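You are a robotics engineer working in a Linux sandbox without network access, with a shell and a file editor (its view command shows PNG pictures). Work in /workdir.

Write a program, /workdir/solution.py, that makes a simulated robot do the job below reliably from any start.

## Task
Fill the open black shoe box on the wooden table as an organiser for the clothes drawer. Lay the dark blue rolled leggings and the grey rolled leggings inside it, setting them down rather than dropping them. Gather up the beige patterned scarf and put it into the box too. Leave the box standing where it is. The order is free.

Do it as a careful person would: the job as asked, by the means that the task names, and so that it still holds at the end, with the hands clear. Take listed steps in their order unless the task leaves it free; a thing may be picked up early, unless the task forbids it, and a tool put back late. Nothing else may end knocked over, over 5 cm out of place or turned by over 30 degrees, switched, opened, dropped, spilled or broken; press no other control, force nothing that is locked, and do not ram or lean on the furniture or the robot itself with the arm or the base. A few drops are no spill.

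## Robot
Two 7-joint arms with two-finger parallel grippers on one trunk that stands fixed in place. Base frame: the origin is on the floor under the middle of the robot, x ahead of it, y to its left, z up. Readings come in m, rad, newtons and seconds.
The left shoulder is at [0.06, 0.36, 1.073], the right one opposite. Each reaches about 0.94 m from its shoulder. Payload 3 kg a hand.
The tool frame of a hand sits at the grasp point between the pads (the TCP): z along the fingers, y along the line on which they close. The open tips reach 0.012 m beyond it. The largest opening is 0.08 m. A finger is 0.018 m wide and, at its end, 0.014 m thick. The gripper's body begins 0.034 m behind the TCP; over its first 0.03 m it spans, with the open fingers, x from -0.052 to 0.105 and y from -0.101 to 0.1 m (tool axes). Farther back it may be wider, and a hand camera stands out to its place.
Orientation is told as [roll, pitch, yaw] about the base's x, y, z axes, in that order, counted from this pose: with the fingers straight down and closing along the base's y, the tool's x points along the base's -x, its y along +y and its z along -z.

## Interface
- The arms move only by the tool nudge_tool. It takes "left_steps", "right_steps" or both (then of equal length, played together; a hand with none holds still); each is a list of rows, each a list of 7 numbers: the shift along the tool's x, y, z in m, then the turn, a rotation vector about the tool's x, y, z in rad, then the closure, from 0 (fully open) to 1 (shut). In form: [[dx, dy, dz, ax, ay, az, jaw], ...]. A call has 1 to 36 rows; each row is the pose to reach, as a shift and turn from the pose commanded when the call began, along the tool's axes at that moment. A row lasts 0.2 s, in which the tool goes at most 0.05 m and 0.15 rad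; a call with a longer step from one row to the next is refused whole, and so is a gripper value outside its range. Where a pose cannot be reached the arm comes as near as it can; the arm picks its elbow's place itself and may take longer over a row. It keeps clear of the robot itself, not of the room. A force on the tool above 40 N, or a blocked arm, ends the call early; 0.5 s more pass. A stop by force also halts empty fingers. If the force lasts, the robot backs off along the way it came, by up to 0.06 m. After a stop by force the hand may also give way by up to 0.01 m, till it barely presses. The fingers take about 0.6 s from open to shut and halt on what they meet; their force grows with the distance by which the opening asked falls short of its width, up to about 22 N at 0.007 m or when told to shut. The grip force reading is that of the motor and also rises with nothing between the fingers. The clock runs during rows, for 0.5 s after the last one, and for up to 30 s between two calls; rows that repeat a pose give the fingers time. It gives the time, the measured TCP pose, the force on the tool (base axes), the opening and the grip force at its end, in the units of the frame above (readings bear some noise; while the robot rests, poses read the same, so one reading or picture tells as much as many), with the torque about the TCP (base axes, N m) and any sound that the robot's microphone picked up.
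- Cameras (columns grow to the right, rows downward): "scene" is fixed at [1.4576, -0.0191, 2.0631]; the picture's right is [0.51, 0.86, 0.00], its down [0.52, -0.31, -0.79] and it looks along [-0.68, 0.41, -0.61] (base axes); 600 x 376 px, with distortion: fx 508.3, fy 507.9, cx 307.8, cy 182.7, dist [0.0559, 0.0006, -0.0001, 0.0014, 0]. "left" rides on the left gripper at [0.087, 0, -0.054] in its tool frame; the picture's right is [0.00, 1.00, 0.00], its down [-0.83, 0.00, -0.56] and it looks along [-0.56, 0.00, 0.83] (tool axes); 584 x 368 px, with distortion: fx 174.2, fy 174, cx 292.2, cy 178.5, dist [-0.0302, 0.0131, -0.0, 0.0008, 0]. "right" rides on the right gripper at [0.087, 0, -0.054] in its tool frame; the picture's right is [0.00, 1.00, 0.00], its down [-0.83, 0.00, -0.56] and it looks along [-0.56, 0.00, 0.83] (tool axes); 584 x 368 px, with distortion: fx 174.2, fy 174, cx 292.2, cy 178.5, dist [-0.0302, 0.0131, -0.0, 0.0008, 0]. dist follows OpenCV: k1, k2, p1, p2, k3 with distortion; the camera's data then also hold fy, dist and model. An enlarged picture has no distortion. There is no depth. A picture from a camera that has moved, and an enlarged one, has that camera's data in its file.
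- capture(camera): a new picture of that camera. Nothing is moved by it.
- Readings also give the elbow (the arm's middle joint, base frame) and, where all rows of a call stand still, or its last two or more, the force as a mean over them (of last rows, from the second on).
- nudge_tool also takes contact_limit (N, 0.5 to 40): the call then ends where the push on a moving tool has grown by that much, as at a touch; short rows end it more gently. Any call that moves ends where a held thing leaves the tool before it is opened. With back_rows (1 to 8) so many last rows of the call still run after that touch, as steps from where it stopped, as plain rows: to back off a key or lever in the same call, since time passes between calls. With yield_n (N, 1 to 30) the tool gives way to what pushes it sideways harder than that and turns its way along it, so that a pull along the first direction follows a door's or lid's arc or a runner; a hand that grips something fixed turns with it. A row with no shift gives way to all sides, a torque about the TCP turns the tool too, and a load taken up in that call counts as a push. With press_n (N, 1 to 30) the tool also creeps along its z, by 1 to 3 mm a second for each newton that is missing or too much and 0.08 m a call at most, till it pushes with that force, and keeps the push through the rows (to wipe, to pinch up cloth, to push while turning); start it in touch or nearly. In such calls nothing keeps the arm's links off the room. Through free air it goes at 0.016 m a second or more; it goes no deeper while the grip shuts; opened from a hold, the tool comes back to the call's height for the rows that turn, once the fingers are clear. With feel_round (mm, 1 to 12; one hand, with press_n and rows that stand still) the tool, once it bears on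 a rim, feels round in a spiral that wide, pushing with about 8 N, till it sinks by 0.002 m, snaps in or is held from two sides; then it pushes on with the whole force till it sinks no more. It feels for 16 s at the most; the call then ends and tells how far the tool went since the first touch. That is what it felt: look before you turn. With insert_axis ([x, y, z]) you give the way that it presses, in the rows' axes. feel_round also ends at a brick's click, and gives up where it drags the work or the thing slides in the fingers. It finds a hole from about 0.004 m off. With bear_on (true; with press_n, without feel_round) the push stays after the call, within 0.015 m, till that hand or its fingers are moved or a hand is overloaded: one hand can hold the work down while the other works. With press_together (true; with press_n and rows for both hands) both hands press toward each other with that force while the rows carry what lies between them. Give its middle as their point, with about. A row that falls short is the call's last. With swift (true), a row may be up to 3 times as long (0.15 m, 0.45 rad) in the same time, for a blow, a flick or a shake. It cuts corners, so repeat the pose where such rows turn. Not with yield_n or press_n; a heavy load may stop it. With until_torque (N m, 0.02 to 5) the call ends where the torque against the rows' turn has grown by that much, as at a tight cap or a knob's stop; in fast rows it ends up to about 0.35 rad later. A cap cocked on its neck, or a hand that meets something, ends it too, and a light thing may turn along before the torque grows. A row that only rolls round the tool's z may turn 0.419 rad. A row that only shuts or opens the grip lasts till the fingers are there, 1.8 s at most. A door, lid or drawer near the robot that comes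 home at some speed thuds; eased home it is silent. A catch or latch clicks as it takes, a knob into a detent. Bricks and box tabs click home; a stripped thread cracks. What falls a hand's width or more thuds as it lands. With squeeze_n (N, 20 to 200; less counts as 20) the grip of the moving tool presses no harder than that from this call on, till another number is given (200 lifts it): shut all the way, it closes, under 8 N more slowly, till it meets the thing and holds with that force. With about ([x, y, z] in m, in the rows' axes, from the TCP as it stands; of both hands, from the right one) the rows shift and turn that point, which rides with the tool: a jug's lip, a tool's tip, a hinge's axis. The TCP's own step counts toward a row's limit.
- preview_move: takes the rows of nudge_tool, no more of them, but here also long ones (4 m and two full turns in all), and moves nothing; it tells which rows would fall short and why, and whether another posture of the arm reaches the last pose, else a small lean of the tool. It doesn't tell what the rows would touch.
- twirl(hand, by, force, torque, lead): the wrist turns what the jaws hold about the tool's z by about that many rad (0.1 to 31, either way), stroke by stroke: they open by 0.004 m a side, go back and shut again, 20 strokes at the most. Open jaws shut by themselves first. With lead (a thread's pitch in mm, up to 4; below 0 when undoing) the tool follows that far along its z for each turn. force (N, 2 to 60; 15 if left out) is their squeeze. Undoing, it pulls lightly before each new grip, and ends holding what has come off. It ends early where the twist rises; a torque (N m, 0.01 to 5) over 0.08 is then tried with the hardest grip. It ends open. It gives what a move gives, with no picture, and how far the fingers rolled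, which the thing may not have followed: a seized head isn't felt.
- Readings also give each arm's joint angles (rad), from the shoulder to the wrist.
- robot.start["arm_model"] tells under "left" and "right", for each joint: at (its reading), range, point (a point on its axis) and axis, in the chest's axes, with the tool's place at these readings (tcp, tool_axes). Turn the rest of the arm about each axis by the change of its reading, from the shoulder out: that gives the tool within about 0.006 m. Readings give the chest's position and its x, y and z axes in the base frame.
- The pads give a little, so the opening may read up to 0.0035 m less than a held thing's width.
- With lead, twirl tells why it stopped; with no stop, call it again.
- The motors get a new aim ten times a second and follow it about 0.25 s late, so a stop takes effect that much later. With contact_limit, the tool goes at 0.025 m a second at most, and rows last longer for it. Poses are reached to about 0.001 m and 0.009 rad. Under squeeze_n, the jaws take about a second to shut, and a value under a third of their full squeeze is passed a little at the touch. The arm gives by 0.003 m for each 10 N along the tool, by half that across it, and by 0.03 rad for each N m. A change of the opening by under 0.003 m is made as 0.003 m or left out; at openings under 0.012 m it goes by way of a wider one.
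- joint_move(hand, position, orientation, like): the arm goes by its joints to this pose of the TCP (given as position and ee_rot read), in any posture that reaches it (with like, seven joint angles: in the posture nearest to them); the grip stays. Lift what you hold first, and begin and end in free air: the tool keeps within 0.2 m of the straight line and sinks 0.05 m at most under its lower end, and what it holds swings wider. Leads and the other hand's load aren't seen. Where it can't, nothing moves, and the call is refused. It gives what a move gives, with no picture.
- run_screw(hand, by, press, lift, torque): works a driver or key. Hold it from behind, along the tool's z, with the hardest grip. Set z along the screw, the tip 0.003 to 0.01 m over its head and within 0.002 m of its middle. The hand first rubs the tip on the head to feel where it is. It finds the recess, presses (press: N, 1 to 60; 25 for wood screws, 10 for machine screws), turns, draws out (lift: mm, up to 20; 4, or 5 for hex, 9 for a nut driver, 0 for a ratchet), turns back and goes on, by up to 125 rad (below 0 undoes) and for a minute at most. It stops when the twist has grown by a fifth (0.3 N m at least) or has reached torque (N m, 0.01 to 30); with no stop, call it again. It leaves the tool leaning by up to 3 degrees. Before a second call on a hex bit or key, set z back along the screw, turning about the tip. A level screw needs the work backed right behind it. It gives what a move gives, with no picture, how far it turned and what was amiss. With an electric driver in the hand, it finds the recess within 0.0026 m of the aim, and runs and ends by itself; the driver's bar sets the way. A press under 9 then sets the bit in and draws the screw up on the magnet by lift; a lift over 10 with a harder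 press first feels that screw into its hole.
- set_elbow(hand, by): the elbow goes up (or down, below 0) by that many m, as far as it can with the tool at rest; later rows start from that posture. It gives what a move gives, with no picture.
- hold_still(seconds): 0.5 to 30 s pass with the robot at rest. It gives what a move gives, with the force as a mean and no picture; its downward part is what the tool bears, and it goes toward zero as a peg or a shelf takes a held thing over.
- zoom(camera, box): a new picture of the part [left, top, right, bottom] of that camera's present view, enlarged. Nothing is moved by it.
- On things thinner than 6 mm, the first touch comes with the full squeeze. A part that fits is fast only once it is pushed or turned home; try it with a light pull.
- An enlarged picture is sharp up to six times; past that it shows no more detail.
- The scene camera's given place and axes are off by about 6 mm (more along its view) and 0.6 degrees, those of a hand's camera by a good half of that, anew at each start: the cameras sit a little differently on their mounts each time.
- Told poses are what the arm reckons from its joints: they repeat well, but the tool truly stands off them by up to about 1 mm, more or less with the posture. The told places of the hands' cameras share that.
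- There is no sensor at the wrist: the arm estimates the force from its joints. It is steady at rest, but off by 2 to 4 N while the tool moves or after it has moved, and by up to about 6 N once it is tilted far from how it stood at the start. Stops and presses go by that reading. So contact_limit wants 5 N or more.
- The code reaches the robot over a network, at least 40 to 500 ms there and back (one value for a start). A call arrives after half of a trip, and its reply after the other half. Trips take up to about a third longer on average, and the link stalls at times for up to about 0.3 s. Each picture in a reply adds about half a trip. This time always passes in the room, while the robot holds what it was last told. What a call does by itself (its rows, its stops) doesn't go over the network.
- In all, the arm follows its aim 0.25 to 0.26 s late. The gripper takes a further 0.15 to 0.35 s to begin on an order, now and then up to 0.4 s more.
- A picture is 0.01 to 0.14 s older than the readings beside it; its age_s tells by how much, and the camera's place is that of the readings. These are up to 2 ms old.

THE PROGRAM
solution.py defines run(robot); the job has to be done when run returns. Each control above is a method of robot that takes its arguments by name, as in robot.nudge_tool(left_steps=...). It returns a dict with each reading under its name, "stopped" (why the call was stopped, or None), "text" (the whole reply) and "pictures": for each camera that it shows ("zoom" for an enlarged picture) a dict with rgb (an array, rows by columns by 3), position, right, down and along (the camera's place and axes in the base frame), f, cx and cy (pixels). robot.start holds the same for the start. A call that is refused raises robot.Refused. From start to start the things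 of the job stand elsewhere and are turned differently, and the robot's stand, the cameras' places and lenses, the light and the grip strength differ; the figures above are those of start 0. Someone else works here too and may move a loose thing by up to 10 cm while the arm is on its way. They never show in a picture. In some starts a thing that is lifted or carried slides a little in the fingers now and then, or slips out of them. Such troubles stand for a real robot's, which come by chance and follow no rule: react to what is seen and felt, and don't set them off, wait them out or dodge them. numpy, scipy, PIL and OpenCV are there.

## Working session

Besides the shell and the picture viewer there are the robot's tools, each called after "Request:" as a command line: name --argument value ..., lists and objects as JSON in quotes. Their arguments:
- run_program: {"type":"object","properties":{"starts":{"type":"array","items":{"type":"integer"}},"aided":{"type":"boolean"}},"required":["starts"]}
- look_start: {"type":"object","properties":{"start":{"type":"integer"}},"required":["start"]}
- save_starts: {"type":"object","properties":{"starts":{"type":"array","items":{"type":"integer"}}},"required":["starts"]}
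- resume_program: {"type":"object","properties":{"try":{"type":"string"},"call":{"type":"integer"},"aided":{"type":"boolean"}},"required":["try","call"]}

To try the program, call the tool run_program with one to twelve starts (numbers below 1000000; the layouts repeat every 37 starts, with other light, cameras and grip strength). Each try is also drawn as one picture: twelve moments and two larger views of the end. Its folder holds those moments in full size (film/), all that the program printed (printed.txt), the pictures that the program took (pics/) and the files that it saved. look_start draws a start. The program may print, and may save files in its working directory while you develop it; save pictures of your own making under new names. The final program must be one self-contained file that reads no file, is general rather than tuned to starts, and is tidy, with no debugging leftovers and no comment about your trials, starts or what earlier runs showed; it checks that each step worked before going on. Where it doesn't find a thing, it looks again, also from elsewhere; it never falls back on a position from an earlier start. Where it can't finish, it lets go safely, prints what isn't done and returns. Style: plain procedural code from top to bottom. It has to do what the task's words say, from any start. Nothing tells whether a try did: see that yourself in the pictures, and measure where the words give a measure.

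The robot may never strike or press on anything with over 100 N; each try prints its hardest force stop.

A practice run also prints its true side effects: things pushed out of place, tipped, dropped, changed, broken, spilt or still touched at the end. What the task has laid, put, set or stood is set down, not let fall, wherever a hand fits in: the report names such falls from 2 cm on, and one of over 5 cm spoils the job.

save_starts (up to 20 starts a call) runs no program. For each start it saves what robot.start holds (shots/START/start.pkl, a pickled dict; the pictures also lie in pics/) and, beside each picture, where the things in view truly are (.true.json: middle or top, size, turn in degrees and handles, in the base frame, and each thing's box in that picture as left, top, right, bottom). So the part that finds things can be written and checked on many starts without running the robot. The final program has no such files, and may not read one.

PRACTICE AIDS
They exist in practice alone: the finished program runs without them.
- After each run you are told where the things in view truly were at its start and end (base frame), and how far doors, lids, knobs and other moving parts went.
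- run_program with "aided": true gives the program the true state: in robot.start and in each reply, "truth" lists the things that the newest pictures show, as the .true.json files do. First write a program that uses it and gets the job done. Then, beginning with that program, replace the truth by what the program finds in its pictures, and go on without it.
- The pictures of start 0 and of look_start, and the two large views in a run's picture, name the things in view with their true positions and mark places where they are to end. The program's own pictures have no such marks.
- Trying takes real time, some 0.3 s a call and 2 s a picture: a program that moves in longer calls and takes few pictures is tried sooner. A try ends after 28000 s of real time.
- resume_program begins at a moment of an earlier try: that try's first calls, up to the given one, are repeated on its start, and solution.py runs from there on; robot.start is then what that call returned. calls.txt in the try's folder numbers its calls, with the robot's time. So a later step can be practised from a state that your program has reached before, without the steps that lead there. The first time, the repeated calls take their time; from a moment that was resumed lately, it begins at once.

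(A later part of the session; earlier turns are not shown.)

```bash
cd /workdir; cat src/a_head.py src/b_geom.py src/c_pics.py
```

```text
"""Put two rolled leggings and a scarf into an open shoe box, with the left arm."""
import itertools

import cv2
import numpy as np
from scipy.ndimage import gaussian_filter1d, maximum_filter
from scipy.optimize import least_squares
from scipy.spatial.transform import Rotation

# The things, in metres. Sizes are half sizes; a place is [x, y, yaw].
TABLE = 0.800
BOX = np.array([0.1555, 0.0955])
WALL = 0.002
BOX_FLOOR = TABLE + 0.004
RIM = TABLE + 0.116
ROLLS = {"grey": np.array([0.088, 0.0295, 0.020]), "blue": np.array([0.072, 0.0285, 0.0195])}

# Colours as [brightness, warmth, greenness] in log units, relative to the table's wood.
COLOUR = {"wood": ([-0.2, 0.08, 0.0], [1.4, 0.24, 0.07]),
          "blue": ([-1.6, -1.15, -0.24], [1.3, 0.4, 0.12]),
          "grey": ([-0.65, -0.59, -0.07], [1.0, 0.19, 0.08]),
          "scarf": ([0.3, -0.36, -0.075], [1.25, 0.18, 0.055])}

# The left arm. The hand's attitude is a yaw and a pitch that lifts its camera side.
SHOULDER = np.array([0.06, 0.36, 1.073])
FINGERS_DOWN = np.diag([-1.0, 1.0, -1.0])
CAMERA = np.array([0.087, 0.0, -0.054])
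PITCH = np.radians(20)
WRIST_MIDDLE = np.radians(-45)
OPENING = 0.08
GRIP_HEIGHT = TABLE + 0.02
HOVER = RIM + 0.05
SLOT = 0.042
CARRY_PACE = 0.03
TOUCH = 7
UP = np.array([0.0, 0.0, 1.0])

# Grips that leave a roll's near end in the camera's view: (pitch in degrees, shift from the roll's middle).
GRIPS = {"grey": [(20, 0.0), (15, 0.0), (10, 0.0), (3, 0.0)],
         "blue": [(20, 0.0), (20, -0.015), (20, 0.015), (10, 0.007), (3, 0.007)]}


# ---------------------------------------------------------------- geometry

def turn(yaw, pitch=0.0):
    return Rotation.from_euler("ZY", [yaw, pitch]).as_matrix()


def tool_axes(yaw, pitch):
    return turn(yaw, pitch) @ FINGERS_DOWN


def wrap(angle, period=2 * np.pi):
    return (angle + period / 2) % period - period / 2


def heading(yaw):
    return np.array([np.cos(yaw), np.sin(yaw)])


def bearing(point):
    return np.arctan2(point[1] - SHOULDER[1], point[0] - SHOULDER[0])


def at_height(xy, z):
    xy = np.asarray(xy, float)[..., :2]
    return np.concatenate([xy, np.full(xy.shape[:-1] + (1,), z)], -1)


def from_place(place, local):
    return place[:2] + np.asarray(local)[..., :2] @ turn(place[2])[:2, :2].T


def to_place(place, points):
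    return (np.asarray(points)[..., :2] - place[:2]) @ turn(place[2])[:2, :2]


def corners(place, half):
    return from_place(place, np.array([[1, 1], [-1, 1], [-1, -1], [1, -1]]) * half[:2])


def outside(place, half, points):
    """Distance of points from a rectangle, seen from above; negative inside it."""
    gap = np.abs(to_place(place, points)) - half[:2]
    return np.linalg.norm(np.maximum(gap, 0), axis=-1) + np.minimum(gap.max(-1), 0)


def slab(near, far, count):
    """Points through a block whose faces across z are given as (x0, x1, y0, y1, z)."""
    layers = []
    for x0, x1, y0, y1, z in np.linspace(near, far, count[2]):
        layers += itertools.product(np.linspace(x0, x1, count[0]), np.linspace(y0, y1, count[1]), [z])
    return np.array(layers)


def finger_points(width):
    """The two fingers in the tool frame, at this opening."""
    y = width / 2
    finger = np.vstack([slab((-0.009, 0.009, y, y + 0.014, 0.012), (-0.01, 0.01, y, y + 0.015, -0.006), (3, 2, 3)),
                        slab((-0.01, 0.01, y + 0.006, y + 0.022, -0.016),
                             (-0.011, 0.011, y + 0.006, y + 0.027, -0.034), (3, 3, 3))])
    return finger, finger * [1, -1, 1]


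def roll_surface(half):
    """Points on a flattened roll with rounded ends that lies along x."""
    angle = np.linspace(0, 2 * np.pi, 40, endpoint=False)
    ring = np.stack([np.cos(angle), np.sin(angle)], 1)
    ring = np.sign(ring) * np.abs(ring) ** 0.85
    return np.vstack([np.insert(ring * (half[1:] - thinner), 0, end * (half[0] - shorter), axis=1)
                      for end in (-1, 1) for shorter, thinner in ((0.0, 0.007), (0.003, 0.003), (0.010, 0.001))])


def hand_points(width):
    """The gripper with its camera and wrist, in the tool frame."""
    return np.vstack([*finger_points(width),
                      slab((-0.019, 0.019, -0.101, 0.101, -0.034), (-0.03, 0.032, -0.101, 0.101, -0.105), (3, 23, 6)),
                      slab((0.085, 0.098, -0.014, 0.014, -0.051), (0.07, 0.111, -0.014, 0.014, -0.07), (2, 3, 3)),
                      slab((0.07, 0.111, -0.014, 0.014, -0.07), (0.03, 0.088, -0.014, 0.014, -0.092), (3, 3, 3)),
                      slab((-0.052, -0.03, -0.014, 0.014, -0.046), (-0.052, -0.03, -0.014, 0.014, -0.083), (2, 3, 4)),
                      slab((-0.044, 0.044, -0.03, 0.03, -0.11), (-0.044, 0.044, -0.03, 0.03, -0.16), (2, 5, 5)),
                      slab((-0.025, 0.025, -0.088, 0.044, -0.11), (-0.025, 0.025, -0.088, 0.044, -0.16), (3, 9, 3))])


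def clearance(points, sideways, top):
    """The least distance of points from an upright obstacle, given how far each is beside it."""
    above = points[:, 2] - top
    return np.where((sideways > 0) & (above > 0), np.hypot(sideways, above), np.maximum(sideways, above)).min()


def room_to_box(box, points, within):
    beside = -outside(box, BOX - 2 * WALL, points) if within else outside(box, BOX, points)
    return clearance(points, beside, RIM)


def room_to_rolls(rolls, points):
    """rolls maps names to places. Their shoulders are round, so a slightly smaller block stands for each."""
    return min([clearance(points, outside(place, ROLLS[name] - 0.004, points), TABLE + 0.036)
                for name, place in rolls.items()], default=1.0)


def stretch(position, yaw, pitch):
    """The distance that upper arm and forearm have to span for this pose."""
    fingers = tool_axes(yaw, pitch)[:, 2]
    wrist = position - 0.207 * fingers - SHOULDER
    along = wrist @ fingers
    return np.hypot(along, np.linalg.norm(wrist - along * fingers) - 0.088)


def wrist_yaw(yaw, position):
    """The same yaw, counted so that it lies nearest to the middle of the last joint's range."""
    middle = bearing(position) + WRIST_MIDDLE
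    return middle + wrap(yaw - middle)


def strain(position, yaw, pitch):
    """0 for a comfortable pose, 1 at the limit of the arm's reach or of its last joint."""
    span = stretch(position, yaw, pitch)
    twist = abs(wrap(yaw - bearing(position) - WRIST_MIDDLE) - 0.9 * pitch * np.sin(yaw - bearing(position)))
    return max(0, (span - 0.62) / 0.085, (0.3 - span) / 0.08, (twist - 1.9) / 0.7)


# ---------------------------------------------------------------- pictures

def prepare(raw, mount=np.zeros(6)):
    """A picture with its colour features and its camera's pose."""
    pic = {"raw": raw}
    aim(pic, mount)
    red, green, blue = np.moveaxis(np.log(cv2.GaussianBlur(raw["rgb"].astype(np.float32), (0, 0), 0.7) + 4), 2, 0)
    colour = np.dstack([(red + green + blue) / 3, red - blue, green - (red + blue) / 2])
    wood = colour[(colour[..., 0] > 3.2) & (np.abs(colour[..., 1] - 0.6) < 0.27) & (colour[..., 2] > 0.01)]
    pic["colour"] = colour - (np.median(wood, axis=0) if len(wood) > 2000 else np.float32([4.3, 0.55, 0.06]))
    pic["open"] = np.ones(red.shape, np.float32)
    return pic


def hide(pic, points, border):
    """Mark the part of a picture that a convex thing in front of the camera covers."""
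    outline = cv2.convexHull(np.clip(project(pic, points), -9999, 9999).astype(np.int32))
    cv2.fillConvexPoly(pic["open"], outline, 0)
    cv2.polylines(pic["open"], [outline], True, 0, int(pic["raw"]["f"] * border))


def hide_hand(pic, position, axes, width):
    body = slab((-0.05, 0.02, -0.1, 0.1, -0.034), (-0.05, 0.026, -0.1, 0.1, -0.07), (2, 9, 2))
    for part in (*finger_points(width), body):
        hide(pic, position + part @ axes.T, 0.1)


def aim(pic, mount):
    """Set the camera's pose, corrected by how it really sits on its mount (shift, turn)."""
    raw = pic["raw"]
    axes = np.stack([raw["right"], raw["down"], raw["along"]], 1)
    pic["position"] = raw["position"] + axes @ mount[:3]
    pic["axes"] = axes @ Rotation.from_rotvec(mount[3:]).as_matrix()


def project(pic, points):
    raw = pic["raw"]
    local = (points - pic["position"]) @ pic["axes"]
    x, y = np.moveaxis(local[..., :2] / np.maximum(local[..., 2:], 0.005), -1, 0)
    k1, k2, p1, p2, k3 = raw.get("dist", np.zeros(5))
    r = np.minimum(x * x + y * y, 5.0)
    gain = 1 + r * (k1 + r * (k2 + r * k3))
    return np.stack([raw["cx"] + raw["f"] * (x * gain + 2 * p1 * x * y + p2 * (r + 2 * x * x)),
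                     raw["cy"] + raw.get("fy", raw["f"]) * (y * gain + 2 * p2 * x * y + p1 * (r + 2 * y * y))], -1)


def read(image, pixels):
    """Values of an image at a two-dimensional array of pixel places; 0 beyond its border."""
    return cv2.remap(image, np.clip(pixels, -9, 9999).astype(np.float32), None, cv2.INTER_LINEAR)


def plan_view(pic, centre, radius, step, z, yaw=0.0):
    """The level plane at height z as seen from above: its points, their colours, and which are in view."""
    ticks = np.arange(-round(radius / step), round(radius / step) + 1) * step
    points = from_place(np.array([centre[0], centre[1], yaw]), np.dstack(np.meshgrid(ticks, ticks)))
    pixels = project(pic, at_height(points, z))
    return points, read(pic["colour"], pixels), read(pic["open"], pixels) > 0.99


def likeness(colour, name):
    """How much colours look like the named thing, from 0 to 1."""
    middle, spread = np.float32(COLOUR[name])
    return 1 / (1 + (((colour - middle) / spread) ** 2).sum(-1) ** 3)


def mean_over(image, size):
    return cv2.blur(image.astype(np.float32), tuple(int(s) // 2 * 2 + 1 for s in size), borderType=cv2.BORDER_CONSTANT)


def best_places(maps, count):
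    """The best separate peaks of (score, points, yaw) maps, as (score, place)."""
    peaks = []
    for score, points, yaw in maps:
        where = np.argwhere((score == maximum_filter(score, 9)) & (score > 0.5 * score.max()) & (score > 0))
        peaks += [(float(score[r, c]), np.append(points[r, c], yaw)) for r, c in where]
    kept = []
    for score, place in sorted(peaks, key=lambda peak: -peak[0]):
        if all(np.linalg.norm(place[:2] - other[:2]) > 0.04 or abs(wrap(place[2] - other[2], np.pi)) > 0.5
               for _, other in kept):
            kept.append((score, place))
        if len(kept) == count:
            break
    return kept


def profiles(pic, image, pixels, normals, reach):
    """The image along each normal, to reach pixels either way and five more; NaN where that is out of view."""
    steps = np.arange(-int(reach) - 5, int(reach) + 5.1, 0.5)
    line = pixels[:, None] + steps[:, None] * normals[:, None]
    across = normals[:, None, ::-1] * [1, -1]
    profile = np.mean([read(image, line + side * across) for side in range(-6, 7, 2)], axis=0)
    profile[read(pic["open"], line[:, 6:-6]).min(1) < 0.99] = np.nan
    return gaussian_filter1d(profile, 1.0, axis=1, mode="nearest")


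def strongest(strength, pixels, normals):
    """The pixel at which each profile's strength peaks, near ones preferred, and that strength."""
    steps = (np.arange(strength.shape[1]) - strength.shape[1] // 2) / 2
    best = np.nan_to_num(strength * (1 - 0.3 * (steps / steps[-1]) ** 2)).argmax(1)
    return pixels + steps[best, None] * normals, strength[np.arange(len(best)), best]


def robust_fit(misses, start, expected, slack):
    """The values that make misses(values) small, strays aside, and lie within about slack of the expected ones."""
    def costs(values, power):
        miss = misses(values)
        return np.concatenate([miss / (1 + (miss / 0.7) ** 2) ** power, (values - expected) / slack])

    for power in (0.25, 0.4):
        start = least_squares(costs, start, x_scale=slack, args=(power,), ftol=1e-4).x
    return start
```

```bash
cd /workdir; cat src/d_box.py src/e_things.py
```

```text
# ---------------------------------------------------------------- finding the box

def box_candidates(pic, centre, radius, yaws, step):
    """Places where all four walls show an edge at the rim and a dark foot, round a deep brown inside."""
    long, short = np.round((BOX - WALL / 2) / step).astype(int)
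    maps = []
    for yaw in yaws:
        points, colour, seen = plan_view(pic, centre, radius + 0.17, step, RIM, yaw)
        _, low, low_seen = plan_view(pic, centre, radius + 0.17, step, TABLE + 0.012, yaw)
        shade = mean_over(low[..., 0], (0.07 / step, 0.07 / step)) - low[..., 0]
        foot = np.where(low_seen, np.clip(shade / 0.25, -1, 1), 0.2)
        sides = []
        for axis, offset, length in ((0, short, 2 * long), (1, long, 2 * short)):
            order = (1, -1)[axis]
            bright, warm = (mean_over(colour[..., k], (9, 1)[::order]) for k in (0, 1))
            before, after = np.roll(bright, 1, axis), np.roll(bright, -1, axis)
            edge = np.minimum(np.maximum(np.abs(after - before), 2 * (np.minimum(before, after) - bright)) / 0.2, 1)
            band = mean_over(warm, (1, 3)[::order])
            for sign in (-1, 1):
                warmer = np.clip((np.roll(band, 2 * sign, axis) - np.roll(band, -2 * sign, axis)) / 0.06, -1, 1)
                fits = mean_over(np.where(seen, edge + warmer / 2, 0.3) + foot, (length, 1)[::order]) / 2.5
                fits = maximum_filter(fits, (1 + 2 * int(0.003 / step + 0.01), 1)[::order])
                sides.append(np.roll(fits, -sign * offset, axis))
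        brown = mean_over((colour[..., 1] > 0) & seen, (2 * long, 2 * short))
        score = np.prod(np.maximum(sides, 0) + 0.15, axis=0) ** 0.25 * np.minimum(brown + 0.5, 1)
        maps.append((score * (np.linalg.norm(points - centre[:2], axis=-1) <= radius), points, yaw))
    return best_places(maps, 3)


def rim_samples():
    """Points along the rim in the box's frame, their inward directions and side numbers."""
    inner = corners(np.zeros(3), BOX - WALL / 2)
    points, inward, side = [], [], []
    for k in range(4):
        start, end = inner[k], inner[(k + 1) % 4]
        along = (end - start) / np.linalg.norm(end - start)
        for share in np.linspace(0.06, 0.94, 24):
            points.append(start + share * (end - start))
            inward.append([-along[1], along[0]])
            side.append(k)
    return np.array(points), np.array(inward), np.array(side)


def rim_edges(pic, place, reach):
    """The rim as found within reach of where it would be: a dark line, or where the black wall turns brown."""
    local, inward, side = rim_samples()
    pixels, ahead, within = (project(pic, at_height(from_place(place, local + 0.001 * d), RIM))
                             for d in (0, inward[:, ::-1] * [1, -1], inward))
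    normals = (ahead - pixels)[:, ::-1] * [1, -1]
    normals *= (np.sign(((within - pixels) * normals).sum(1)) / np.linalg.norm(normals, axis=1))[:, None]
    scale = pic["raw"]["f"] / np.linalg.norm(pic["position"] - at_height(place, RIM))
    bright, warm = (profiles(pic, pic["colour"][..., k], pixels, normals, max(2, reach * scale)) for k in (0, 1))
    red = bright + warm / 2
    line = red[:, 5:-15] + red[:, 15:-5] - 2 * red[:, 10:-10]
    step = warm[:, 13:-7] - warm[:, 7:-13]
    # From right above a wall the floor's seam is a second line just inside the rim: only the outer one counts.
    eye_inside = ((to_place(place, pic["position"]) - local) * inward).sum(1)[:, None]
    lines_so_far = np.cumsum(line > np.maximum(0.4 * line.max(1, keepdims=True), 0.12), axis=1) > 0
    line *= (eye_inside > 0.06) | (np.cumsum(lines_so_far, axis=1) <= 5)
    wall_shows = eye_inside < -0.012
    found, strength = strongest(np.where(wall_shows, step, line), pixels, normals)
    found -= wall_shows * normals * scale * WALL / 2
    good = np.nan_to_num(strength) > 0.08
    return {"local": local[good], "found": found[good], "normals": normals[good], "side": side[good],
            "scale": scale, "visible": np.isfinite(strength).sum()}


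def rim_misses(pic, place, edges, rise=0.0):
    """How far, in mm, the rim drawn at a place lies from the found edges."""
    pixels = project(pic, at_height(from_place(place, edges["local"]), RIM + rise))
    return ((pixels - edges["found"]) * edges["normals"]).sum(1) / edges["scale"] * 1000


def fit_box(pic, place):
    """Refine the box's place on its rim. Gives the place and the share of the visible rim that agrees."""
    expected = values = np.append(place, 0.0)
    for reach in (0.008, 0.005, 0.003):
        edges = rim_edges(pic, values[:3], reach + abs(values[3]) / 2)
        if len(edges["side"]) < 15:
            return place, 0.0
        values = robust_fit(lambda v: rim_misses(pic, v[:3], edges, v[3]), values, expected,
                            np.array([0.03, 0.03, 0.2, 0.005]))
    close = np.abs(rim_misses(pic, values[:3], edges, values[3])) < max(1.2, 600 / edges["scale"])
    sides_seen = (np.bincount(edges["side"][close], minlength=4) >= 5).sum()
    return values[:3], close.sum() / edges["visible"] if sides_seen >= 3 else 0.0


def fit_mount(pics, places):
    """How the hand camera sits on its mount, from views of the rim at different yaws and heights.

    Gives the mount's shift and turn, the box's place and the worst view's median miss in mm."""
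    places = [np.append(place[:2], places[0][2] + wrap(place[2] - places[0][2], np.pi)) for place in places]
    expected = values = np.concatenate([np.mean(places, axis=0), np.zeros(6)])
    slack = np.array([0.03, 0.03, 0.2, 0.0015, 0.0015, 0.0025, 0.003, 0.003, 0.003])

    def misses(v):
        for pic in pics:
            aim(pic, v[3:])
        return [rim_misses(pic, v[:3], found) for pic, found in zip(pics, edges)]

    for reach in (0.005, 0.003):
        edges = [rim_edges(pic, place, reach) for pic, place in zip(pics, places)]
        values = robust_fit(lambda v: np.concatenate(misses(v)), values, expected, slack)
        places = [values[:3]] * len(pics)
        worst = max(np.median(np.abs(miss)) if len(miss) > 20 else np.inf for miss in misses(values))
    return values[3:], values[:3], worst


# ---------------------------------------------------------------- finding the rolls and the scarf

def in_sight(pic, box, points, z, inside):
    """Which points of a level plane show in this picture, inside the box or outside it."""
    eye = pic["position"]
    rim = eye[:2] + (corners(box, BOX + (-0.004 if inside else 0.006)) - eye[:2]) * (eye[2] - z) / (eye[2] - RIM)
    if inside:
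        return within_hull(rim, points) & (outside(box, BOX, points) < 0)
    return ~within_hull(np.vstack([rim, corners(box, BOX)]), points)


def within_hull(outline, points, margin=0.0):
    hull = cv2.convexHull(np.float32(outline))[:, 0]
    edges = np.roll(hull, -1, axis=0) - hull
    inside = np.ones(points.shape[:-1], bool)
    for corner, edge in zip(hull, edges):
        inside &= (points[..., :2] - corner) @ [-edge[1], edge[0]] >= margin * np.linalg.norm(edge)
    return inside


def blobs(mask, step, least_area):
    """The connected parts of a mask, largest first."""
    count, labels, stats, _ = cv2.connectedComponentsWithStats(mask.astype(np.uint8))
    order = sorted(range(1, count), key=lambda k: -stats[k, cv2.CC_STAT_AREA])
    return [labels == k for k in order if stats[k, cv2.CC_STAT_AREA] * step ** 2 >= least_area]


def table_outline(pic, step=0.008):
    """Corner points of the wooden top, as far as this picture shows it near the arm; None if it shows none."""
    points, colour, seen = plan_view(pic, SHOULDER, 1.1, step, TABLE)
    colour = cv2.GaussianBlur(colour, (0, 0), 1.0)
    wood = (likeness(colour, "wood") > 0.5) & (colour[..., 2] > -0.03) & seen
    parts = blobs(mean_over(wood, (5, 5)) > 0.95, step, 0.03)
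    return cv2.convexHull(np.float32(points[parts[0]]))[:, 0] if parts else None


def roll_candidates(pic, name, centre, radius, box, inside, step=0.005):
    """Places inside the box or outside it where a patch of the roll's colour and size has warmer surroundings."""
    length, width = 2 * ROLLS[name][:2] / step
    z = TABLE + 0.03
    maps = []
    for yaw in np.radians(np.arange(0, 180, 10)):
        points, colour, seen = plan_view(pic, centre, radius + 0.12, step, z, yaw)
        seen &= in_sight(pic, box, points, z, inside)
        own, warmer = likeness(colour, name) * seen, (colour[..., 1] > -0.4) * seen
        core, near, far = (length - 3, width - 3), (length + 4, width + 4), (length + 12, width + 12)
        ring = [(mean_over(layer, far) * np.prod(far) - mean_over(layer, near) * np.prod(near))
                / (np.prod(far) - np.prod(near)) for layer in (own, warmer)]
        score = (mean_over(own, core) - ring[0]) * (1 if inside else np.clip(ring[1] / 0.4, 0, 1))
        maps.append((score * (np.linalg.norm(points - centre[:2], axis=-1) <= radius), points, yaw))
    return [(score, place) for score, place in best_places(maps, 3) if score > 0.3]


def roll_points(local, pose):
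    """Points of a roll whose pose is [x, y, z, yaw, pitch]."""
    return pose[:3] + local @ turn(pose[3], pose[4]).T


def roll_edges(pic, name, surface, pose, reach):
    """The roll's outline as found within reach of where it would be at this pose."""
    flat = project(pic, roll_points(surface, pose))
    hull = cv2.convexHull(np.float32(flat), returnPoints=False)[:, 0]
    hull = np.append(hull, hull[0])
    run = np.concatenate([[0], np.cumsum(np.linalg.norm(np.diff(flat[hull], axis=0), axis=1))])
    local = np.stack([np.interp(np.linspace(0, run[-1], 90, endpoint=False), run, column)
                      for column in surface[hull].T], 1)
    pixels = project(pic, roll_points(local, pose))
    normals = (np.roll(pixels, -1, 0) - np.roll(pixels, 1, 0))[:, ::-1] * [1, -1]
    normals *= (np.sign(((pixels - pixels.mean(0)) * normals).sum(1)) / np.linalg.norm(normals, axis=1))[:, None]
    scale = pic["raw"]["f"] / np.linalg.norm(pic["position"] - pose[:3])
    bright, warm = (profiles(pic, pic["colour"][..., k], pixels, normals, max(2, reach * scale)) for k in (0, 1))
    contrast = np.abs(warm[:, 14:-6] - warm[:, 6:-14]) + 0.2 * np.abs(bright[:, 14:-6] - bright[:, 6:-14])
    own = np.abs(warm[:, 6:-14] - COLOUR[name][0][1]) < 0.1 + COLOUR[name][1][1]
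    found, strength = strongest(contrast * np.where(own, 1, 0.3), pixels, normals)
    good = np.nan_to_num(strength) > 0.14
    at_end = (local[:, 0] < 0) & (np.abs(local[:, 1]) < 0.6 * surface[:, 1].max())
    return {"local": local[good], "found": found[good], "normals": normals[good], "at_end": at_end[good],
            "scale": scale, "visible": np.isfinite(strength).sum(), "end_points": max(at_end.sum(), 1)}


def fit_roll(pic, name, surface, expected, slack):
    """Refine a roll's pose on its outline; slack tells how far each number may be off.

    Gives the pose, the share of the visible outline that agrees, and the share of its -x end that does."""
    def misses(v):
        pixels = project(pic, roll_points(edges["local"], v))
        return ((pixels - edges["found"]) * edges["normals"]).sum(1) / edges["scale"] * 1000

    pose = expected
    for reach in (0.016, 0.010, 0.006, 0.004):
        edges = roll_edges(pic, name, surface, pose, reach)
        if len(edges["local"]) < 15:
            return expected, 0.0, 0.0
        pose = robust_fit(misses, pose, expected, slack)
    close = np.abs(misses(pose)) < 2.5
    return pose, close.sum() / edges["visible"], (close & edges["at_end"]).sum() / edges["end_points"]


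def cloth_mask(pic, centre, radius, z, step):
    """A level plane's points, their brightness and which of them show the scarf's colour."""
    points, colour, seen = plan_view(pic, centre, radius, step, z)
    cloth = (likeness(cv2.GaussianBlur(colour, (0, 0), 1.2), "scarf") > 0.4) & seen
    cloth = cv2.morphologyEx(np.uint8(cloth), cv2.MORPH_OPEN, np.ones((4, 4), np.uint8))
    cloth = cv2.morphologyEx(cloth, cv2.MORPH_CLOSE, np.ones((9, 9), np.uint8))
    return points, colour[..., 0], cloth > 0


def scarf_in_box(pic, box, step=0.003):
    """Points of the scarf inside the box."""
    points, _, cloth = cloth_mask(pic, box, 0.19, TABLE + 0.065, step)
    parts = blobs(cloth & in_sight(pic, box, points, TABLE + 0.065, True), step, 0.001)
    return points[parts[0]] if parts else np.zeros((0, 2))


def scarf_over_rim(pic, box, step=0.002):
    """Whether cloth lies across the rim, in a picture from above the box."""
    points, colour, _ = plan_view(pic, box, 0.2, step, RIM)
    beyond = outside(box, BOX, points)
    cloth = likeness(cv2.GaussianBlur(colour, (0, 0), 1.0), "scarf") > 0.4
    cloth = cv2.morphologyEx(np.uint8(cloth), cv2.MORPH_OPEN, np.ones((4, 4), np.uint8)) > 0
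    return any(beyond[part].min() < -0.012 and beyond[part].max() > 0.001
               for part in blobs(cloth & (np.abs(beyond + 0.005) < 0.011), step, 0.0002))


def scarf_on_table(pic, centre, radius, box, table, step=0.003):
    """Points of the scarf outside the box, and the yaw of its main fold."""
    z = TABLE + 0.012
    points, bright, cloth = cloth_mask(pic, centre, radius, z, step)
    parts = blobs(cloth & within_hull(table, points) & in_sight(pic, box, points, z, False), step, 0.003)
    if not parts:
        return np.zeros((0, 2)), 0.0
    inner = mean_over(parts[0], (13, 13)) > 0.99
    plain = cv2.GaussianBlur(cv2.morphologyEx(bright, cv2.MORPH_CLOSE, np.ones((3, 3), np.uint8)), (0, 0), 2.0)
    slope_y, slope_x = np.gradient(plain)
    return points[parts[0]], np.angle(((slope_x + 1j * slope_y)[inner] ** 2).sum()) / 2 + np.pi / 2
```

```bash
cd /workdir; cat src/f_plan.py src/g_move.py
```

```text
# ---------------------------------------------------------------- planning

def in_box(box, place):
    return outside(box, BOX, place[None])[0] < 0


def plan_grip(name, place, box, others):
    """The best grip on a roll that also suits setting it into the box, as (room, position, yaw, pitch), or None."""
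    hand = hand_points(OPENING)
    best, best_score = None, -np.inf
    for flip, (pitch, shift) in itertools.product((0, np.pi), GRIPS[name]):
        yaw = wrist_yaw(place[2] + flip, place)
        position = at_height(place[:2] + shift * heading(yaw), GRIP_HEIGHT + 0.004 * in_box(box, place))
        points = position + hand @ tool_axes(yaw, np.radians(pitch)).T
        room = min(room_to_box(box, points, in_box(box, place)), room_to_rolls(others, points) + 0.004)
        effort = strain(position, yaw, np.radians(pitch))
        score = min(room, 0.016) - 0.15 * abs(shift) - 0.0001 * abs(pitch - 20) - 0.004 * effort
        if room > 0.005 and effort < 1 and score > best_score:
            best, best_score = (room, position, yaw, np.radians(pitch)), score
    return best


def plan_drag(name, place, box, others, table):
    """How the fingertips can draw a roll clear of the box, as (position, yaw, pitch, opening, travel), or None."""
    half, options = ROLLS[name], []
    outline = from_place(place, roll_surface(half))
    for side, skew, aside, lean, depth in itertools.product((1, -1), np.radians([0, -15, 15, -35, 35]),
                                                            (0, -0.025, 0.025), (30, 15), (0, 0.008, 0.016, 0.028)):
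        yaw = wrist_yaw(place[2] + side * np.pi / 2 + skew, place)
        width = 0.05 if skew == 0 and aside == 0 else 0.0
        way = -heading(yaw)
        middle = from_place(place, [aside, 0])
        back = (half[1] + 0.019 - depth) / np.cos(skew)
        position = at_height(middle - back * way, TABLE + 0.028)
        cost = abs(skew) + 8 * abs(aside) + 40 * depth + 0.005 * (30 - lean)
        options.append((cost + 0.3 * strain(position, yaw, -np.radians(lean)), position, yaw, -np.radians(lean), width))
    for _, position, yaw, pitch, width in sorted(options, key=lambda option: option[0]):
        way = -heading(yaw)
        hand = position + hand_points(width) @ tool_axes(yaw, pitch).T
        if strain(position, yaw, pitch) > 1 or min(room_to_box(box, hand, False), room_to_rolls(others, hand)) < 0.005:
            continue
        grip_room = 0
        for travel in np.arange(0.02, 0.09, 0.01):
            moved = place + np.append(travel * way, 0)
            swept = np.vstack([hand, at_height(outline, GRIP_HEIGHT)]) + at_height(travel * way, 0)
            if (min(room_to_box(box, swept, False), room_to_rolls(others, swept)) < 0.005
                    or not within_hull(table, corners(moved, half * [0.5, 1, 1]), 0.01).all()):
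                break
            grip = plan_grip(name, moved, box, others)
            if grip and grip_room < 0.025:
                grip_room, distance = grip[0], travel
        if grip_room:
            return position, yaw, pitch, width, distance + 0.008
    return None


def plan_set_down(name, held, box, others):
    """Where the hand is to let go of a roll, as (position, yaw, pitch), or None.

    held is the roll's surface in the tool frame. It is laid across the box, beside what is there."""
    hand = hand_points(OPENING - 0.012)
    ends = held[len(held) // 2:].mean(0) - held[:len(held) // 2].mean(0)
    best, best_score = None, -np.inf
    for pitch in np.radians(np.arange(0, 27, 2.5)):
        axis = tool_axes(0, pitch) @ ends / np.linalg.norm(ends)
        for flip, slot in itertools.product((1, -1), (-SLOT, SLOT, 0)):
            yaw = wrist_yaw(box[2] + flip * np.pi / 2 - wrap(np.arctan2(axis[1], axis[0]), np.pi), box)
            roll, body = held @ tool_axes(yaw, pitch).T, hand @ tool_axes(yaw, pitch).T
            for across in np.linspace(-1, 1, 9) * (BOX[1] - ROLLS[name][0] - 2 * WALL):
                position = at_height(from_place(box, [slot, across]) - roll[:, :2].mean(0), BOX_FLOOR - roll[:, 2].min())
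                room = min(room_to_box(box, position + body, True), room_to_box(box, position + roll, True) * 2.5)
                beside = room_to_rolls(others, position + np.vstack([body, roll, (roll + roll.mean(0)) / 2,
                                                                     roll.mean(0)]))
                effort = strain(position, yaw, pitch)
                score = (min(room, 0.012) + min(beside, 0) - 0.03 * abs(axis[2]) - 0.003 * effort
                         - 0.01 * (slot == 0) - 0.02 * abs(across))
                if room > 0.002 and abs(axis[2]) < 0.45 and effort < 1 and score > best_score:
                    best, best_score = (position, yaw, pitch), score
    return best


# ---------------------------------------------------------------- moving and looking

def note(job, reply):
    """Take over the left hand's readings."""
    job["position"] = np.array(reply["left_position"])
    job["axes"] = Rotation.from_euler("xyz", reply["left_ee_rot"]).as_matrix() @ FINGERS_DOWN
    job["pitch"] = reply["left_ee_rot"][1]
    job["yaw"] += wrap(reply["left_ee_rot"][2] - job["yaw"])
    job["width"] = reply["left_gripper_width"]


def move(job, position, yaw=None, pitch=None, pace=0.045, **options):
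    """Go straight to a pose, easing in and out, at most pace metres a row. Tells whether the hand got there."""
    goal = np.array([*position, job["yaw"] if yaw is None else yaw, job["pitch"] if pitch is None else pitch])
    change = goal - [*job["position"], job["yaw"], job["pitch"]]
    steps = max(np.linalg.norm(change[:3]) / pace, np.linalg.norm(change[3:]) / (3 * pace))
    legs = int(max(steps / 32, abs(change[3]) / 2.8)) + 1
    count = int(steps / legs) + 3
    speeds = np.minimum(np.minimum(np.arange(count, 0, -1), np.arange(1, count + 1)), 3)
    for left in range(legs, 0, -1):
        start = np.array([*job["position"], job["yaw"], job["pitch"]])
        poses = start + np.outer(np.cumsum(speeds) / speeds.sum(), (goal - start) / left)
        rows = [[*((pose[:3] - start[:3]) @ job["axes"]),
                 *Rotation.from_matrix(job["axes"].T @ tool_axes(*pose[3:])).as_rotvec(), job["jaw"]] for pose in poses]
        reply = job["robot"].nudge_tool(left_steps=np.array(rows).tolist(), **options)
        job["yaw"] = poses[-1, 3]
        note(job, reply)
        if reply["stopped"] or np.linalg.norm(job["position"] - poses[-1, :3]) > 0.01 or abs(job["yaw"] - poses[-1, 3]) > 0.06:
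            return False
    return True


def rise(job, height, pace=0.045):
    return job["position"][2] >= height or move(job, at_height(job["position"], height), pace=pace)


def set_opening(job, width):
    job["jaw"] = 1 - width / OPENING
    note(job, job["robot"].nudge_tool(left_steps=[[0.0] * 6 + [job["jaw"]]] * 2))


def within_reach(position, yaw, pitch):
    """The nearest position that the arm reaches with ease, towards or away from the shoulder."""
    position = position.copy()
    while stretch(position, yaw, pitch) > 0.685:
        position[:2] -= 0.01 * heading(bearing(position))
    while np.linalg.norm(position[:2] - SHOULDER[:2]) < 0.3:
        position[:2] += 0.01 * heading(bearing(position))
    return position


def view_from(job, spot, height, yaw):
    """Bring the camera over a spot. A held roll hides the picture's middle, so then it goes beside the spot."""
    yaw = wrist_yaw(yaw, spot)
    beside = [0.0, 0.0 if job["held"] is None else 0.24, 0.0]
    position = at_height(spot, height) - tool_axes(yaw, PITCH) @ (CAMERA + beside)
    rise(job, HOVER - 0.02)
    move(job, within_reach(position, yaw, PITCH), yaw, PITCH)


def own_picture(job, raw):
    pic = prepare(raw, job["mount"])
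    hide_hand(pic, job["position"], job["axes"], job["width"])
    return pic


def look(job):
    return own_picture(job, job["robot"].capture(camera="left")["pictures"]["left"])


def enlarge(job, wide, points):
    """An enlarged picture of the part of a wide one that holds these points."""
    size = np.array(wide["raw"]["rgb"].shape[1::-1])
    pixels = project(wide, points)
    low = np.clip(pixels.min(0), 0, size - 40)
    high = np.clip(pixels.max(0), low + 40, size)
    return own_picture(job, job["robot"].zoom(camera="left", box=[*low.tolist(), *high.tolist()])["pictures"]["zoom"])


def without(pic, points):
    """A copy of a picture in which the thing with these points is masked."""
    pic = dict(pic, open=pic["open"].copy())
    hide(pic, points, 0.05)
    return pic


def without_load(job, pic):
    return pic if job["held"] is None else without(pic, job["position"] + held_surface(job) @ job["axes"].T)


# ---------------------------------------------------------------- keeping track of the things

def lookouts():
    """Spots spread over the arm's reach on its own side."""
    return [SHOULDER[:2] + 0.55 * heading(angle) for angle in np.radians([60, 90, 30])]


def measure_box(job, wide, spot):
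    """Find the box near a spot and measure it in an enlarged picture. Gives that picture, or None."""
    wide = without_load(job, wide)
    if job["box"] is not None:
        close = without_load(job, enlarge(job, wide, at_height(corners(job["box"], BOX + 0.04), RIM)))
        place, agreement = fit_box(close, job["box"])
        if agreement > 0.8:
            job["box"] = place
            return close
    for _, rough in box_candidates(wide, spot, 0.35, np.radians(np.arange(0, 180, 3)), 0.004):
        close = without_load(job, enlarge(job, wide, at_height(corners(rough, BOX + 0.04), RIM)))
        for _, fine in box_candidates(close, rough, 0.05, rough[2] + np.radians(np.arange(-8, 9)), 0.0015)[:1]:
            place, agreement = fit_box(close, fine)
            if agreement > 0.72:
                job["box"] = place
                return close
    return None


def survey(job, height=1.36, turned=0.0):
    """Look down on the box and measure it. Gives the wide and the enlarged picture."""
    spots = [job["box"] if job["box"] is not None else box_hint(job)] + lookouts()
    for _ in range(6):
        spot = spots.pop(0)
        view_from(job, spot, height, bearing(spot) + turned)
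        wide = look(job)
        close = measure_box(job, wide, spot)
        if close is not None and np.linalg.norm(job["box"][:2] - spot[:2]) < 0.1:
            return wide, close
        spots.insert(0 if close is not None else len(spots), job["box"] if close is not None else spot)
    raise LookupError("the box cannot be found")


def box_hint(job):
    """Where the fixed camera shows something like the box."""
    scene = prepare(job["robot"].capture(camera="scene")["pictures"]["scene"])
    found = box_candidates(scene, lookouts()[0], 0.45, np.radians(np.arange(0, 180, 3)), 0.004)
    return found[0][1] if found else lookouts()[0]


def calibrate(job):
    """Learn how the hand camera sits on its mount, from two views of the box."""
    for _ in range(3):
        pics, places = [], []
        for height, turned in ((1.24, -1.6), (1.36, 0.0)):
            pics.append(survey(job, height, turned)[1])
            places.append(job["box"])
        places[1][2] = places[0][2] + wrap(places[1][2] - places[0][2], np.pi)
        mount, place, miss = fit_mount(pics, places)
        if miss < 0.6 and np.abs(mount[:3]).max() < 0.015 and np.abs(mount[3:]).max() < 0.025:
            job["mount"], job["box"] = mount, place
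            return


def box_stands(job, pic):
    """Whether as much of the rim as this picture shows is still where it was."""
    edges = rim_edges(pic, job["box"], 0.005)
    return edges["visible"] < 20 or (np.abs(rim_misses(pic, job["box"], edges)) < 4).sum() > 0.6 * edges["visible"]


def measure_roll(job, pic, name, rough):
    """The place of a roll that lies near a rough one, or None."""
    inside = in_box(job["box"], rough)
    if not inside:
        pic = without(pic, at_height(corners(job["box"], BOX), RIM))
    start = np.array([*rough[:2], (BOX_FLOOR if inside else TABLE) + ROLLS[name][2], rough[2], 0.0])
    pose, agreement, _ = fit_roll(pic, name, roll_surface(ROLLS[name]), start, np.array([0.03, 0.03, 0.001, 0.3, 0.01]))
    return pose[[0, 1, 3]] if agreement > 0.65 else None


def sight_roll(job, wide, name):
    """The place of a roll anywhere on the table in this view, or None."""
    for _, rough in roll_candidates(wide, name, wide["position"], 0.75, job["box"]):
        if within_hull(job["table"], rough, -0.06):
            close = enlarge(job, wide, at_height(corners(rough, ROLLS[name] + 0.045), GRIP_HEIGHT))
            place = measure_roll(job, close, name, rough)
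            if place is not None:
                return place
    return None


def learn_table(job, wide):
    outline = table_outline(wide)
    known = [part for part in (job["table"], outline, corners(job["box"], BOX / 2)) if part is not None]
    job["table"] = cv2.convexHull(np.float32(np.vstack(known)))[:, 0]


def take_stock(job):
    """Look where the box and the rolls are now, from elsewhere too if a roll does not show."""
    wide, close = survey(job)
    learn_table(job, wide)
    job["rolls"] = {}
    for name in ROLLS:
        for _, rough in roll_candidates(close, name, job["box"], 0.16, job["box"]):
            if outside(job["box"], BOX, rough) < -0.015:
                place = measure_roll(job, close, name, rough)
                job["rolls"][name] = rough if place is None else place
                break
    for spot in [None] + lookouts():
        missing = [name for name in ROLLS if name not in job["rolls"]]
        if missing and spot is not None:
            view_from(job, spot, 1.25, bearing(spot) - 1.6)
            wide = look(job)
            learn_table(job, wide)
        for name in missing:
            place = sight_roll(job, wide, name)
            if place is not None:
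                job["rolls"][name] = place


def held_pose(job):
    """The held roll's pose in the base frame."""
    return np.concatenate([job["position"] + job["axes"] @ job["held"][:3], job["held"][3:] + [job["yaw"], job["pitch"]]])


def held_surface(job):
    """The held roll's surface in the tool frame."""
    return (roll_points(roll_surface(ROLLS[job["load"]]), held_pose(job)) - job["position"]) @ job["axes"]


def measure_held(job, pic):
    """Update how the roll sits in the fingers, where it may have slid or swung. Tells whether it was seen."""
    length, _, height = ROLLS[job["load"]]
    squeezed = roll_surface(np.array([length, job["width"] / 2 + 0.0012, height]))
    expected, fits = held_pose(job), []
    for swung, slid in itertools.product((0, 0.3, -0.3), (0, 0.02, -0.02, 0.04)):
        start = expected + [*(turn(*expected[3:])[:, 0] * slid), 0, swung]
        pose, outline, end = fit_roll(pic, job["load"], squeezed, start, np.array([0.01, 0.01, 0.01, 0.02, 0.2]))
        fits.append((outline + end / 2 if outline > 0.6 and end > 0.4 else 0, pose))
        if fits[-1][0] > 1.3:
            break
    score, pose = max(fits, key=lambda fit: fit[0])
    if score:
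        job["held"] = np.concatenate([(pose[:3] - job["position"]) @ job["axes"],
                                      pose[3:] - [job["yaw"], job["pitch"]]])
    return score > 0
```

```bash
cd /workdir; cat src/h_rolls.py src/i_scarf.py src/z_debug.py
```

```text
# ---------------------------------------------------------------- the rolls

def other_rolls(job, name):
    return {other: place for other, place in job["rolls"].items() if other != name}


def approach_roll(job, name):
    """Hover over a roll till a new picture confirms its place and the box's. Tells whether one did."""
    for _ in range(4):
        place = job["rolls"][name]
        grip = plan_grip(name, place, job["box"], other_rolls(job, name))
        if grip is None:
            view_from(job, place, 1.08, min(place[2], place[2] + np.pi, key=lambda yaw: strain(at_height(place, 1.0), yaw, PITCH)))
        elif not (rise(job, HOVER - 0.02) and move(job, at_height(grip[1], HOVER), *grip[2:])):
            return False
        pic = look(job)
        found = [measure_roll(job, pic, name, rough) for rough in
                 [place] + [rough for _, rough in roll_candidates(pic, name, place, 0.16, job["box"])[:1]]]
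        found = [each for each in found if each is not None]
        if not found or not box_stands(job, pic):
            return False
        job["rolls"][name] = found[-1]
        if np.linalg.norm(found[-1][:2] - place[:2]) < 0.012 and abs(wrap(found[-1][2] - place[2], np.pi)) < 0.15:
            return True
    return False


def drag_roll(job, name):
    """Draw a roll away from the box with the fingertips, so that the hand fits round it."""
    plan = plan_drag(name, job["rolls"][name], job["box"], other_rolls(job, name), job["table"])
    if plan is None:
        return False
    position, yaw, pitch, width, travel = plan
    way = at_height(-heading(yaw), 0)
    set_opening(job, width)
    if move(job, at_height(position, HOVER), yaw, pitch) and move(job, at_height(position, RIM + 0.02), yaw, pitch):
        move(job, position, yaw, pitch, contact_limit=TOUCH)
        if job["position"][2] < TABLE + 0.056:
            move(job, job["position"] + travel * way, yaw, pitch, contact_limit=15)
            move(job, job["position"] - 0.006 * way + 0.01 * UP, yaw, pitch)
            job["rolls"][name] = job["rolls"][name] + (travel - 0.008) * way
    rise(job, HOVER)
    set_opening(job, OPENING)
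    return True


def holds_roll(job):
    return job["held"] is not None and job["width"] > 0.03


def let_go(job, width=OPENING):
    """Open the fingers, draw them straight up and open them fully."""
    job["held"] = job["load"] = None
    set_opening(job, width)
    rise(job, HOVER)
    job["jaw"] = 0.0


def pick_roll(job, name):
    """Take a roll from where it lies. Tells whether it is in the hand, lifted above the rim."""
    for _ in range(4):
        if not approach_roll(job, name):
            return False
        place = job["rolls"][name]
        grip = plan_grip(name, place, job["box"], other_rolls(job, name))
        if grip is not None or in_box(job["box"], place) or not drag_roll(job, name):
            break
    if grip is None:
        return False
    _, position, yaw, pitch = grip
    if not (move(job, at_height(position, HOVER), yaw, pitch) and move(job, at_height(position, RIM + 0.02), yaw, pitch)):
        return False
    move(job, position, yaw, pitch, contact_limit=TOUCH)
    if job["position"][2] < position[2] + 0.008:
        set_opening(job, 0.0)
        job["load"], job["origin"] = name, (position, yaw, pitch)
        job["held"] = np.array([*((at_height(place, position[2]) - position) @ job["axes"]), 0.0, -pitch])
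        if holds_roll(job) and measure_held(job, look(job)) and plan_place(job) is not None:
            rise(job, HOVER, CARRY_PACE)
    if holds_roll(job) and job["position"][2] > HOVER - 0.01:
        return True
    let_go(job)
    return False


def plan_place(job):
    inside = {name: place for name, place in other_rolls(job, job["load"]).items() if in_box(job["box"], place)}
    return plan_set_down(job["load"], held_surface(job), job["box"], inside)


def lowest_point(job):
    return (job["position"] + held_surface(job) @ job["axes"].T)[:, 2].min()


def put_back(job):
    """Set the held roll down where it was taken."""
    position, yaw, pitch = job["origin"]
    move(job, at_height(position, job["position"][2]), yaw, pitch, CARRY_PACE)
    move(job, position, yaw, pitch, contact_limit=TOUCH)
    let_go(job)


def set_down_roll(job):
    """Carry the held roll over the box and lower it till it rests there. Tells whether it was laid down."""
    for _ in range(7):
        plan = plan_place(job) if holds_roll(job) else None
        if plan is None:
            break
        position, yaw, pitch = plan
        above = position + (RIM + 0.025 - BOX_FLOOR) * UP
        if np.linalg.norm(above[:2] - job["position"][:2]) > 0.012 or abs(yaw - job["yaw"]) > 0.1 or job["position"][2] > above[2] + 0.03:
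            rise(job, above[2] - 0.003, CARRY_PACE)
            if move(job, above, yaw, pitch, CARRY_PACE) and holds_roll(job):
                check_over_box(job)
            continue
        if move(job, above, yaw, pitch, CARRY_PACE):
            move(job, position - 0.008 * UP, yaw, pitch, contact_limit=TOUCH)
        if not holds_roll(job):
            break
        measure_held(job, look(job))
        if lowest_point(job) < BOX_FLOOR + 0.012 or rests_on_roll(job):
            let_go(job, OPENING - 0.012)
            return True
        move(job, above, yaw, pitch, CARRY_PACE)
        check_over_box(job)
    if holds_roll(job):
        put_back(job)
    else:
        let_go(job)
    return False


def rests_on_roll(job):
    points = job["position"] + held_surface(job) @ job["axes"].T
    middle = points.mean(0)
    return room_to_rolls(other_rolls(job, job["load"]), np.vstack([points, (points + middle) / 2, middle - 0.02 * UP])) < 0.01


def check_over_box(job):
    """Measure the held roll and the rim below it in one picture."""
    pic = look(job)
    measure_held(job, pic)
    place, agreement = fit_box(without_load(job, pic), job["box"])
    before = job["box"]
    if agreement > 0.7:
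        job["box"] = place
    else:
        survey(job, 1.25)
    for name, roll in other_rolls(job, job["load"]).items():
        if in_box(before, roll):
            job["rolls"][name] = np.append(from_place(job["box"], to_place(before, roll)),
                                           roll[2] + job["box"][2] - before[2])


def lay_rolls(job):
    """Lay both rolls into the box, the one with more room round it first. Gives the names of those not in it."""
    laid, tries = set(), dict.fromkeys(ROLLS, 0)
    while True:
        take_stock(job)
        inside = {name for name, place in job["rolls"].items() if in_box(job["box"], place)}
        grips = {name: plan_grip(name, place, job["box"], other_rolls(job, name)) for name, place in job["rolls"].items()}
        to_do = [name for name in job["rolls"] if tries[name] < 6
                 and (name not in inside or name not in laid and grips[name] is not None)]
        if not to_do:
            return [name for name in ROLLS if name not in inside]
        name = min(to_do, key=lambda each: (each not in inside, grips[each] is None, tries[each] // 2))
        tries[name] += 1
        laid.discard(name)
        if pick_roll(job, name) and set_down_roll(job):
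            laid.add(name)


# ---------------------------------------------------------------- the scarf

def plan_pinch(job, place):
    """A pose for pinching the scarf across its fold, as (position, yaw, pitch), or None."""
    hand = hand_points(OPENING)
    best, best_score = None, -np.inf
    away = (place[:2] - job["box"][:2]) / np.linalg.norm(place[:2] - job["box"][:2])
    for skew, pitch, shift in itertools.product(np.radians(np.arange(-180, 180, 15)), np.radians([0, 15]), (0, 0.02, 0.04, 0.06)):
        position = at_height(place[:2] + shift * away, TABLE + 0.014)
        yaw = wrist_yaw(place[2] + skew, place)
        effort = strain(position, yaw, pitch)
        score = -abs(wrap(skew, np.pi)) - pitch - 25 * shift - 0.3 * effort - 0.01 * abs(yaw - job["yaw"])
        if score > best_score and effort < 1 and room_to_box(job["box"], position + hand @ tool_axes(yaw, pitch).T, False) > 0.008:
            best, best_score = (position, yaw, pitch), score
    return best


def pick_scarf(job, place):
    """Pinch the scarf in its middle and lift it. Tells whether it hangs from the hand."""
    for _ in range(4):
        plan = plan_pinch(job, place)
        if plan is None or not move(job, at_height(plan[0], 1.03), plan[1], PITCH):
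            return False
        pic = look(job)
        found = scarf_on_table(pic, place, 0.32, job["box"], job["table"])
        if found is None or not box_stands(job, pic):
            return False
        settled = np.linalg.norm(found[0][:2] - place[:2]) < 0.025
        place = np.append(found[0][:2], place[2] if settled else found[0][2])
        if settled:
            break
    plan = plan_pinch(job, place)
    if plan is None:
        return False
    position, yaw, pitch = plan
    if move(job, at_height(position, RIM + 0.02), yaw, pitch):
        move(job, position - 0.004 * UP, yaw, pitch, contact_limit=TOUCH)
        if job["position"][2] < TABLE + 0.035:
            set_opening(job, 0.0)
            job["load"] = "scarf"
            if job["width"] > 0.001 and rise(job, 1.2, CARRY_PACE) and job["width"] > 0.001:
                return True
    let_go(job)
    return False


def put_in_scarf(job):
    """Lower the hanging scarf into the box, its wide side along the box, and let go of it low down."""
    box = job["box"]
    above = at_height(box, 1.2)
    yaw = min((wrist_yaw(box[2] + flip, box) for flip in (0, np.pi)),
              key=lambda yaw: strain(above, yaw, 0) + 0.05 * abs(yaw - job["yaw"]))
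    if move(job, within_reach(above, yaw, 0.0), yaw, 0.0, CARRY_PACE) and move(job, at_height(box, 0.95), yaw, 0.0, 0.02):
        move(job, at_height(box, RIM - 0.028), yaw, 0.0, contact_limit=TOUCH)
    let_go(job)


def stow_scarf(job):
    """Gather the scarf into the box. Tells whether all of it is in there."""
    for _ in range(4):
        wide, close = survey(job)
        found = scarf_on_table(wide, wide["position"], 0.7, job["box"], job["table"])
        if found is None:
            return True
        if pick_scarf(job, found[0]):
            put_in_scarf(job)
    return False


# ---------------------------------------------------------------- the job

def run(robot):
    job = {"robot": robot, "jaw": 0.0, "mount": np.zeros(6), "box": None, "table": None,
           "rolls": {}, "load": None, "held": None,
           "yaw": wrist_yaw(robot.start["left_ee_rot"][2], robot.start["left_position"])}
    note(job, robot.start)
    calibrate(job)
    left = lay_rolls(job)
    print("left", left, "scarf", stow_scarf(job))


# ================================================================ DEBUG (not in the final file)
import pickle as _pk, traceback as _tb, time as _time
_LOG=open('log.txt','w'); _REC=[]; _ST={'n':0,'clock':0,'truth':None,'job':None,'last':{}}
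def _f(x):
    if isinstance(x,dict): return '{pic}' if 'raw' in x else '{'+' '.join(f'{k}:{_f(v)}' for k,v in x.items())+'}'
    if isinstance(x,(list,tuple)): return '('+' '.join(_f(v) for v in x)+')'
    if isinstance(x,np.ndarray): return '['+' '.join('%.3f'%v for v in x)+']' if x.ndim==1 else f'<{x.shape}>'
    if isinstance(x,(float,np.floating)): return '%.3f'%x
    return str(x)
def _say(*a): print(f"#{_ST['n']} t{_ST['clock']}",*a,file=_LOG,flush=True)
def _key(t): return {'shoe box':'box','patterned scarf':'scarf'}.get(t['name']) or (('blue' if t['size'][0]<0.16 else 'grey') if 'legg' in t['name'] else t['name'])
class _Robot:
    def __init__(s,r): s.r=r; s.start=r.start; s.Refused=r.Refused
    def __getattr__(s,name):
        def call(**kw):
            o=getattr(s.r,name)(**kw); _ST['n']+=1; _ST['clock']=o.get('clock',_ST['clock']); j=_ST['job'] or {}
            if 'left_position' in o:
                _say('   ',name,{k:v for k,v in kw.items() if 'steps' not in k} or '',o['left_position'],o['left_ee_rot'],'w',o['left_gripper_width'],'g',o['left_grasp_force'],'F',o['left_wrist_force'],'q7',o['left_joint angles'][6],o['stopped'] or '',*[f'{k}={v}' for k,v in o.items() if 'sound' in k or 'short' in k or 'heard' in k])
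            if o.get('pictures'):
                _REC.append({'n':_ST['n'],'raw':list(o['pictures'].values())[0],'cam':kw.get('camera'),'kind':name,'truth':o.get('truth'),'job':{k:(dict(v) if isinstance(v,dict) else v) for k,v in j.items() if k!='robot'}})
            for t in o.get('truth') or []:
                k=_key(t); v=np.array([*t['centre'],np.radians(t.get('yaw',0))*0.1,np.radians(t.get('tilt',0))*0.1])
                if k not in _ST['last'] or np.abs(v-_ST['last'][k][0]).max()>0.0025:
                    _say('      TRUE',k,t['centre'],t.get('yaw',''),t.get('tilt',''),t.get('foot_top_z',t.get('top_z'))); _ST['last'][k]=(v,t)
            return o
        return call
def _wrap(name,pre=False):
    f=globals()[name]
    def g(*a,**k):
        if a and isinstance(a[0],dict) and 'robot' in a[0]: _ST['job']=a[0]
        if pre: _say('>>',name,*[x for x in a if isinstance(x,str)])
        o=f(*a,**k); j=_ST['job'] or {}
        extra={'take_stock':'rolls','measure_held':'held','survey':'box','check_over_box':'box','calibrate':'mount'}.get(name)
        _say('  ',name,*[x for x in a if isinstance(x,str)],'->',_f(o),_f(j.get(extra)) if extra else '',_f(held_pose(j)) if name=='measure_held' else '')
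        return o
    globals()[name]=g
for _n in ['fit_box','fit_mount','fit_roll','roll_candidates','box_candidates','plan_drag','plan_set_down','box_stands','measure_held','survey','check_over_box','calibrate','take_stock','scarf_on_table','plan_pinch','approach_roll']: _wrap(_n)
for _n in ['pick_roll','set_down_roll','drag_roll','put_back','pick_scarf','put_in_scarf']: _wrap(_n,True)
_run=run
def run(robot):
    try: _run(_Robot(robot))
    except Exception: _tb.print_exc(); _say(_tb.format_exc())
    finally: _pk.dump(_REC,open('rec.pkl','wb'))
```

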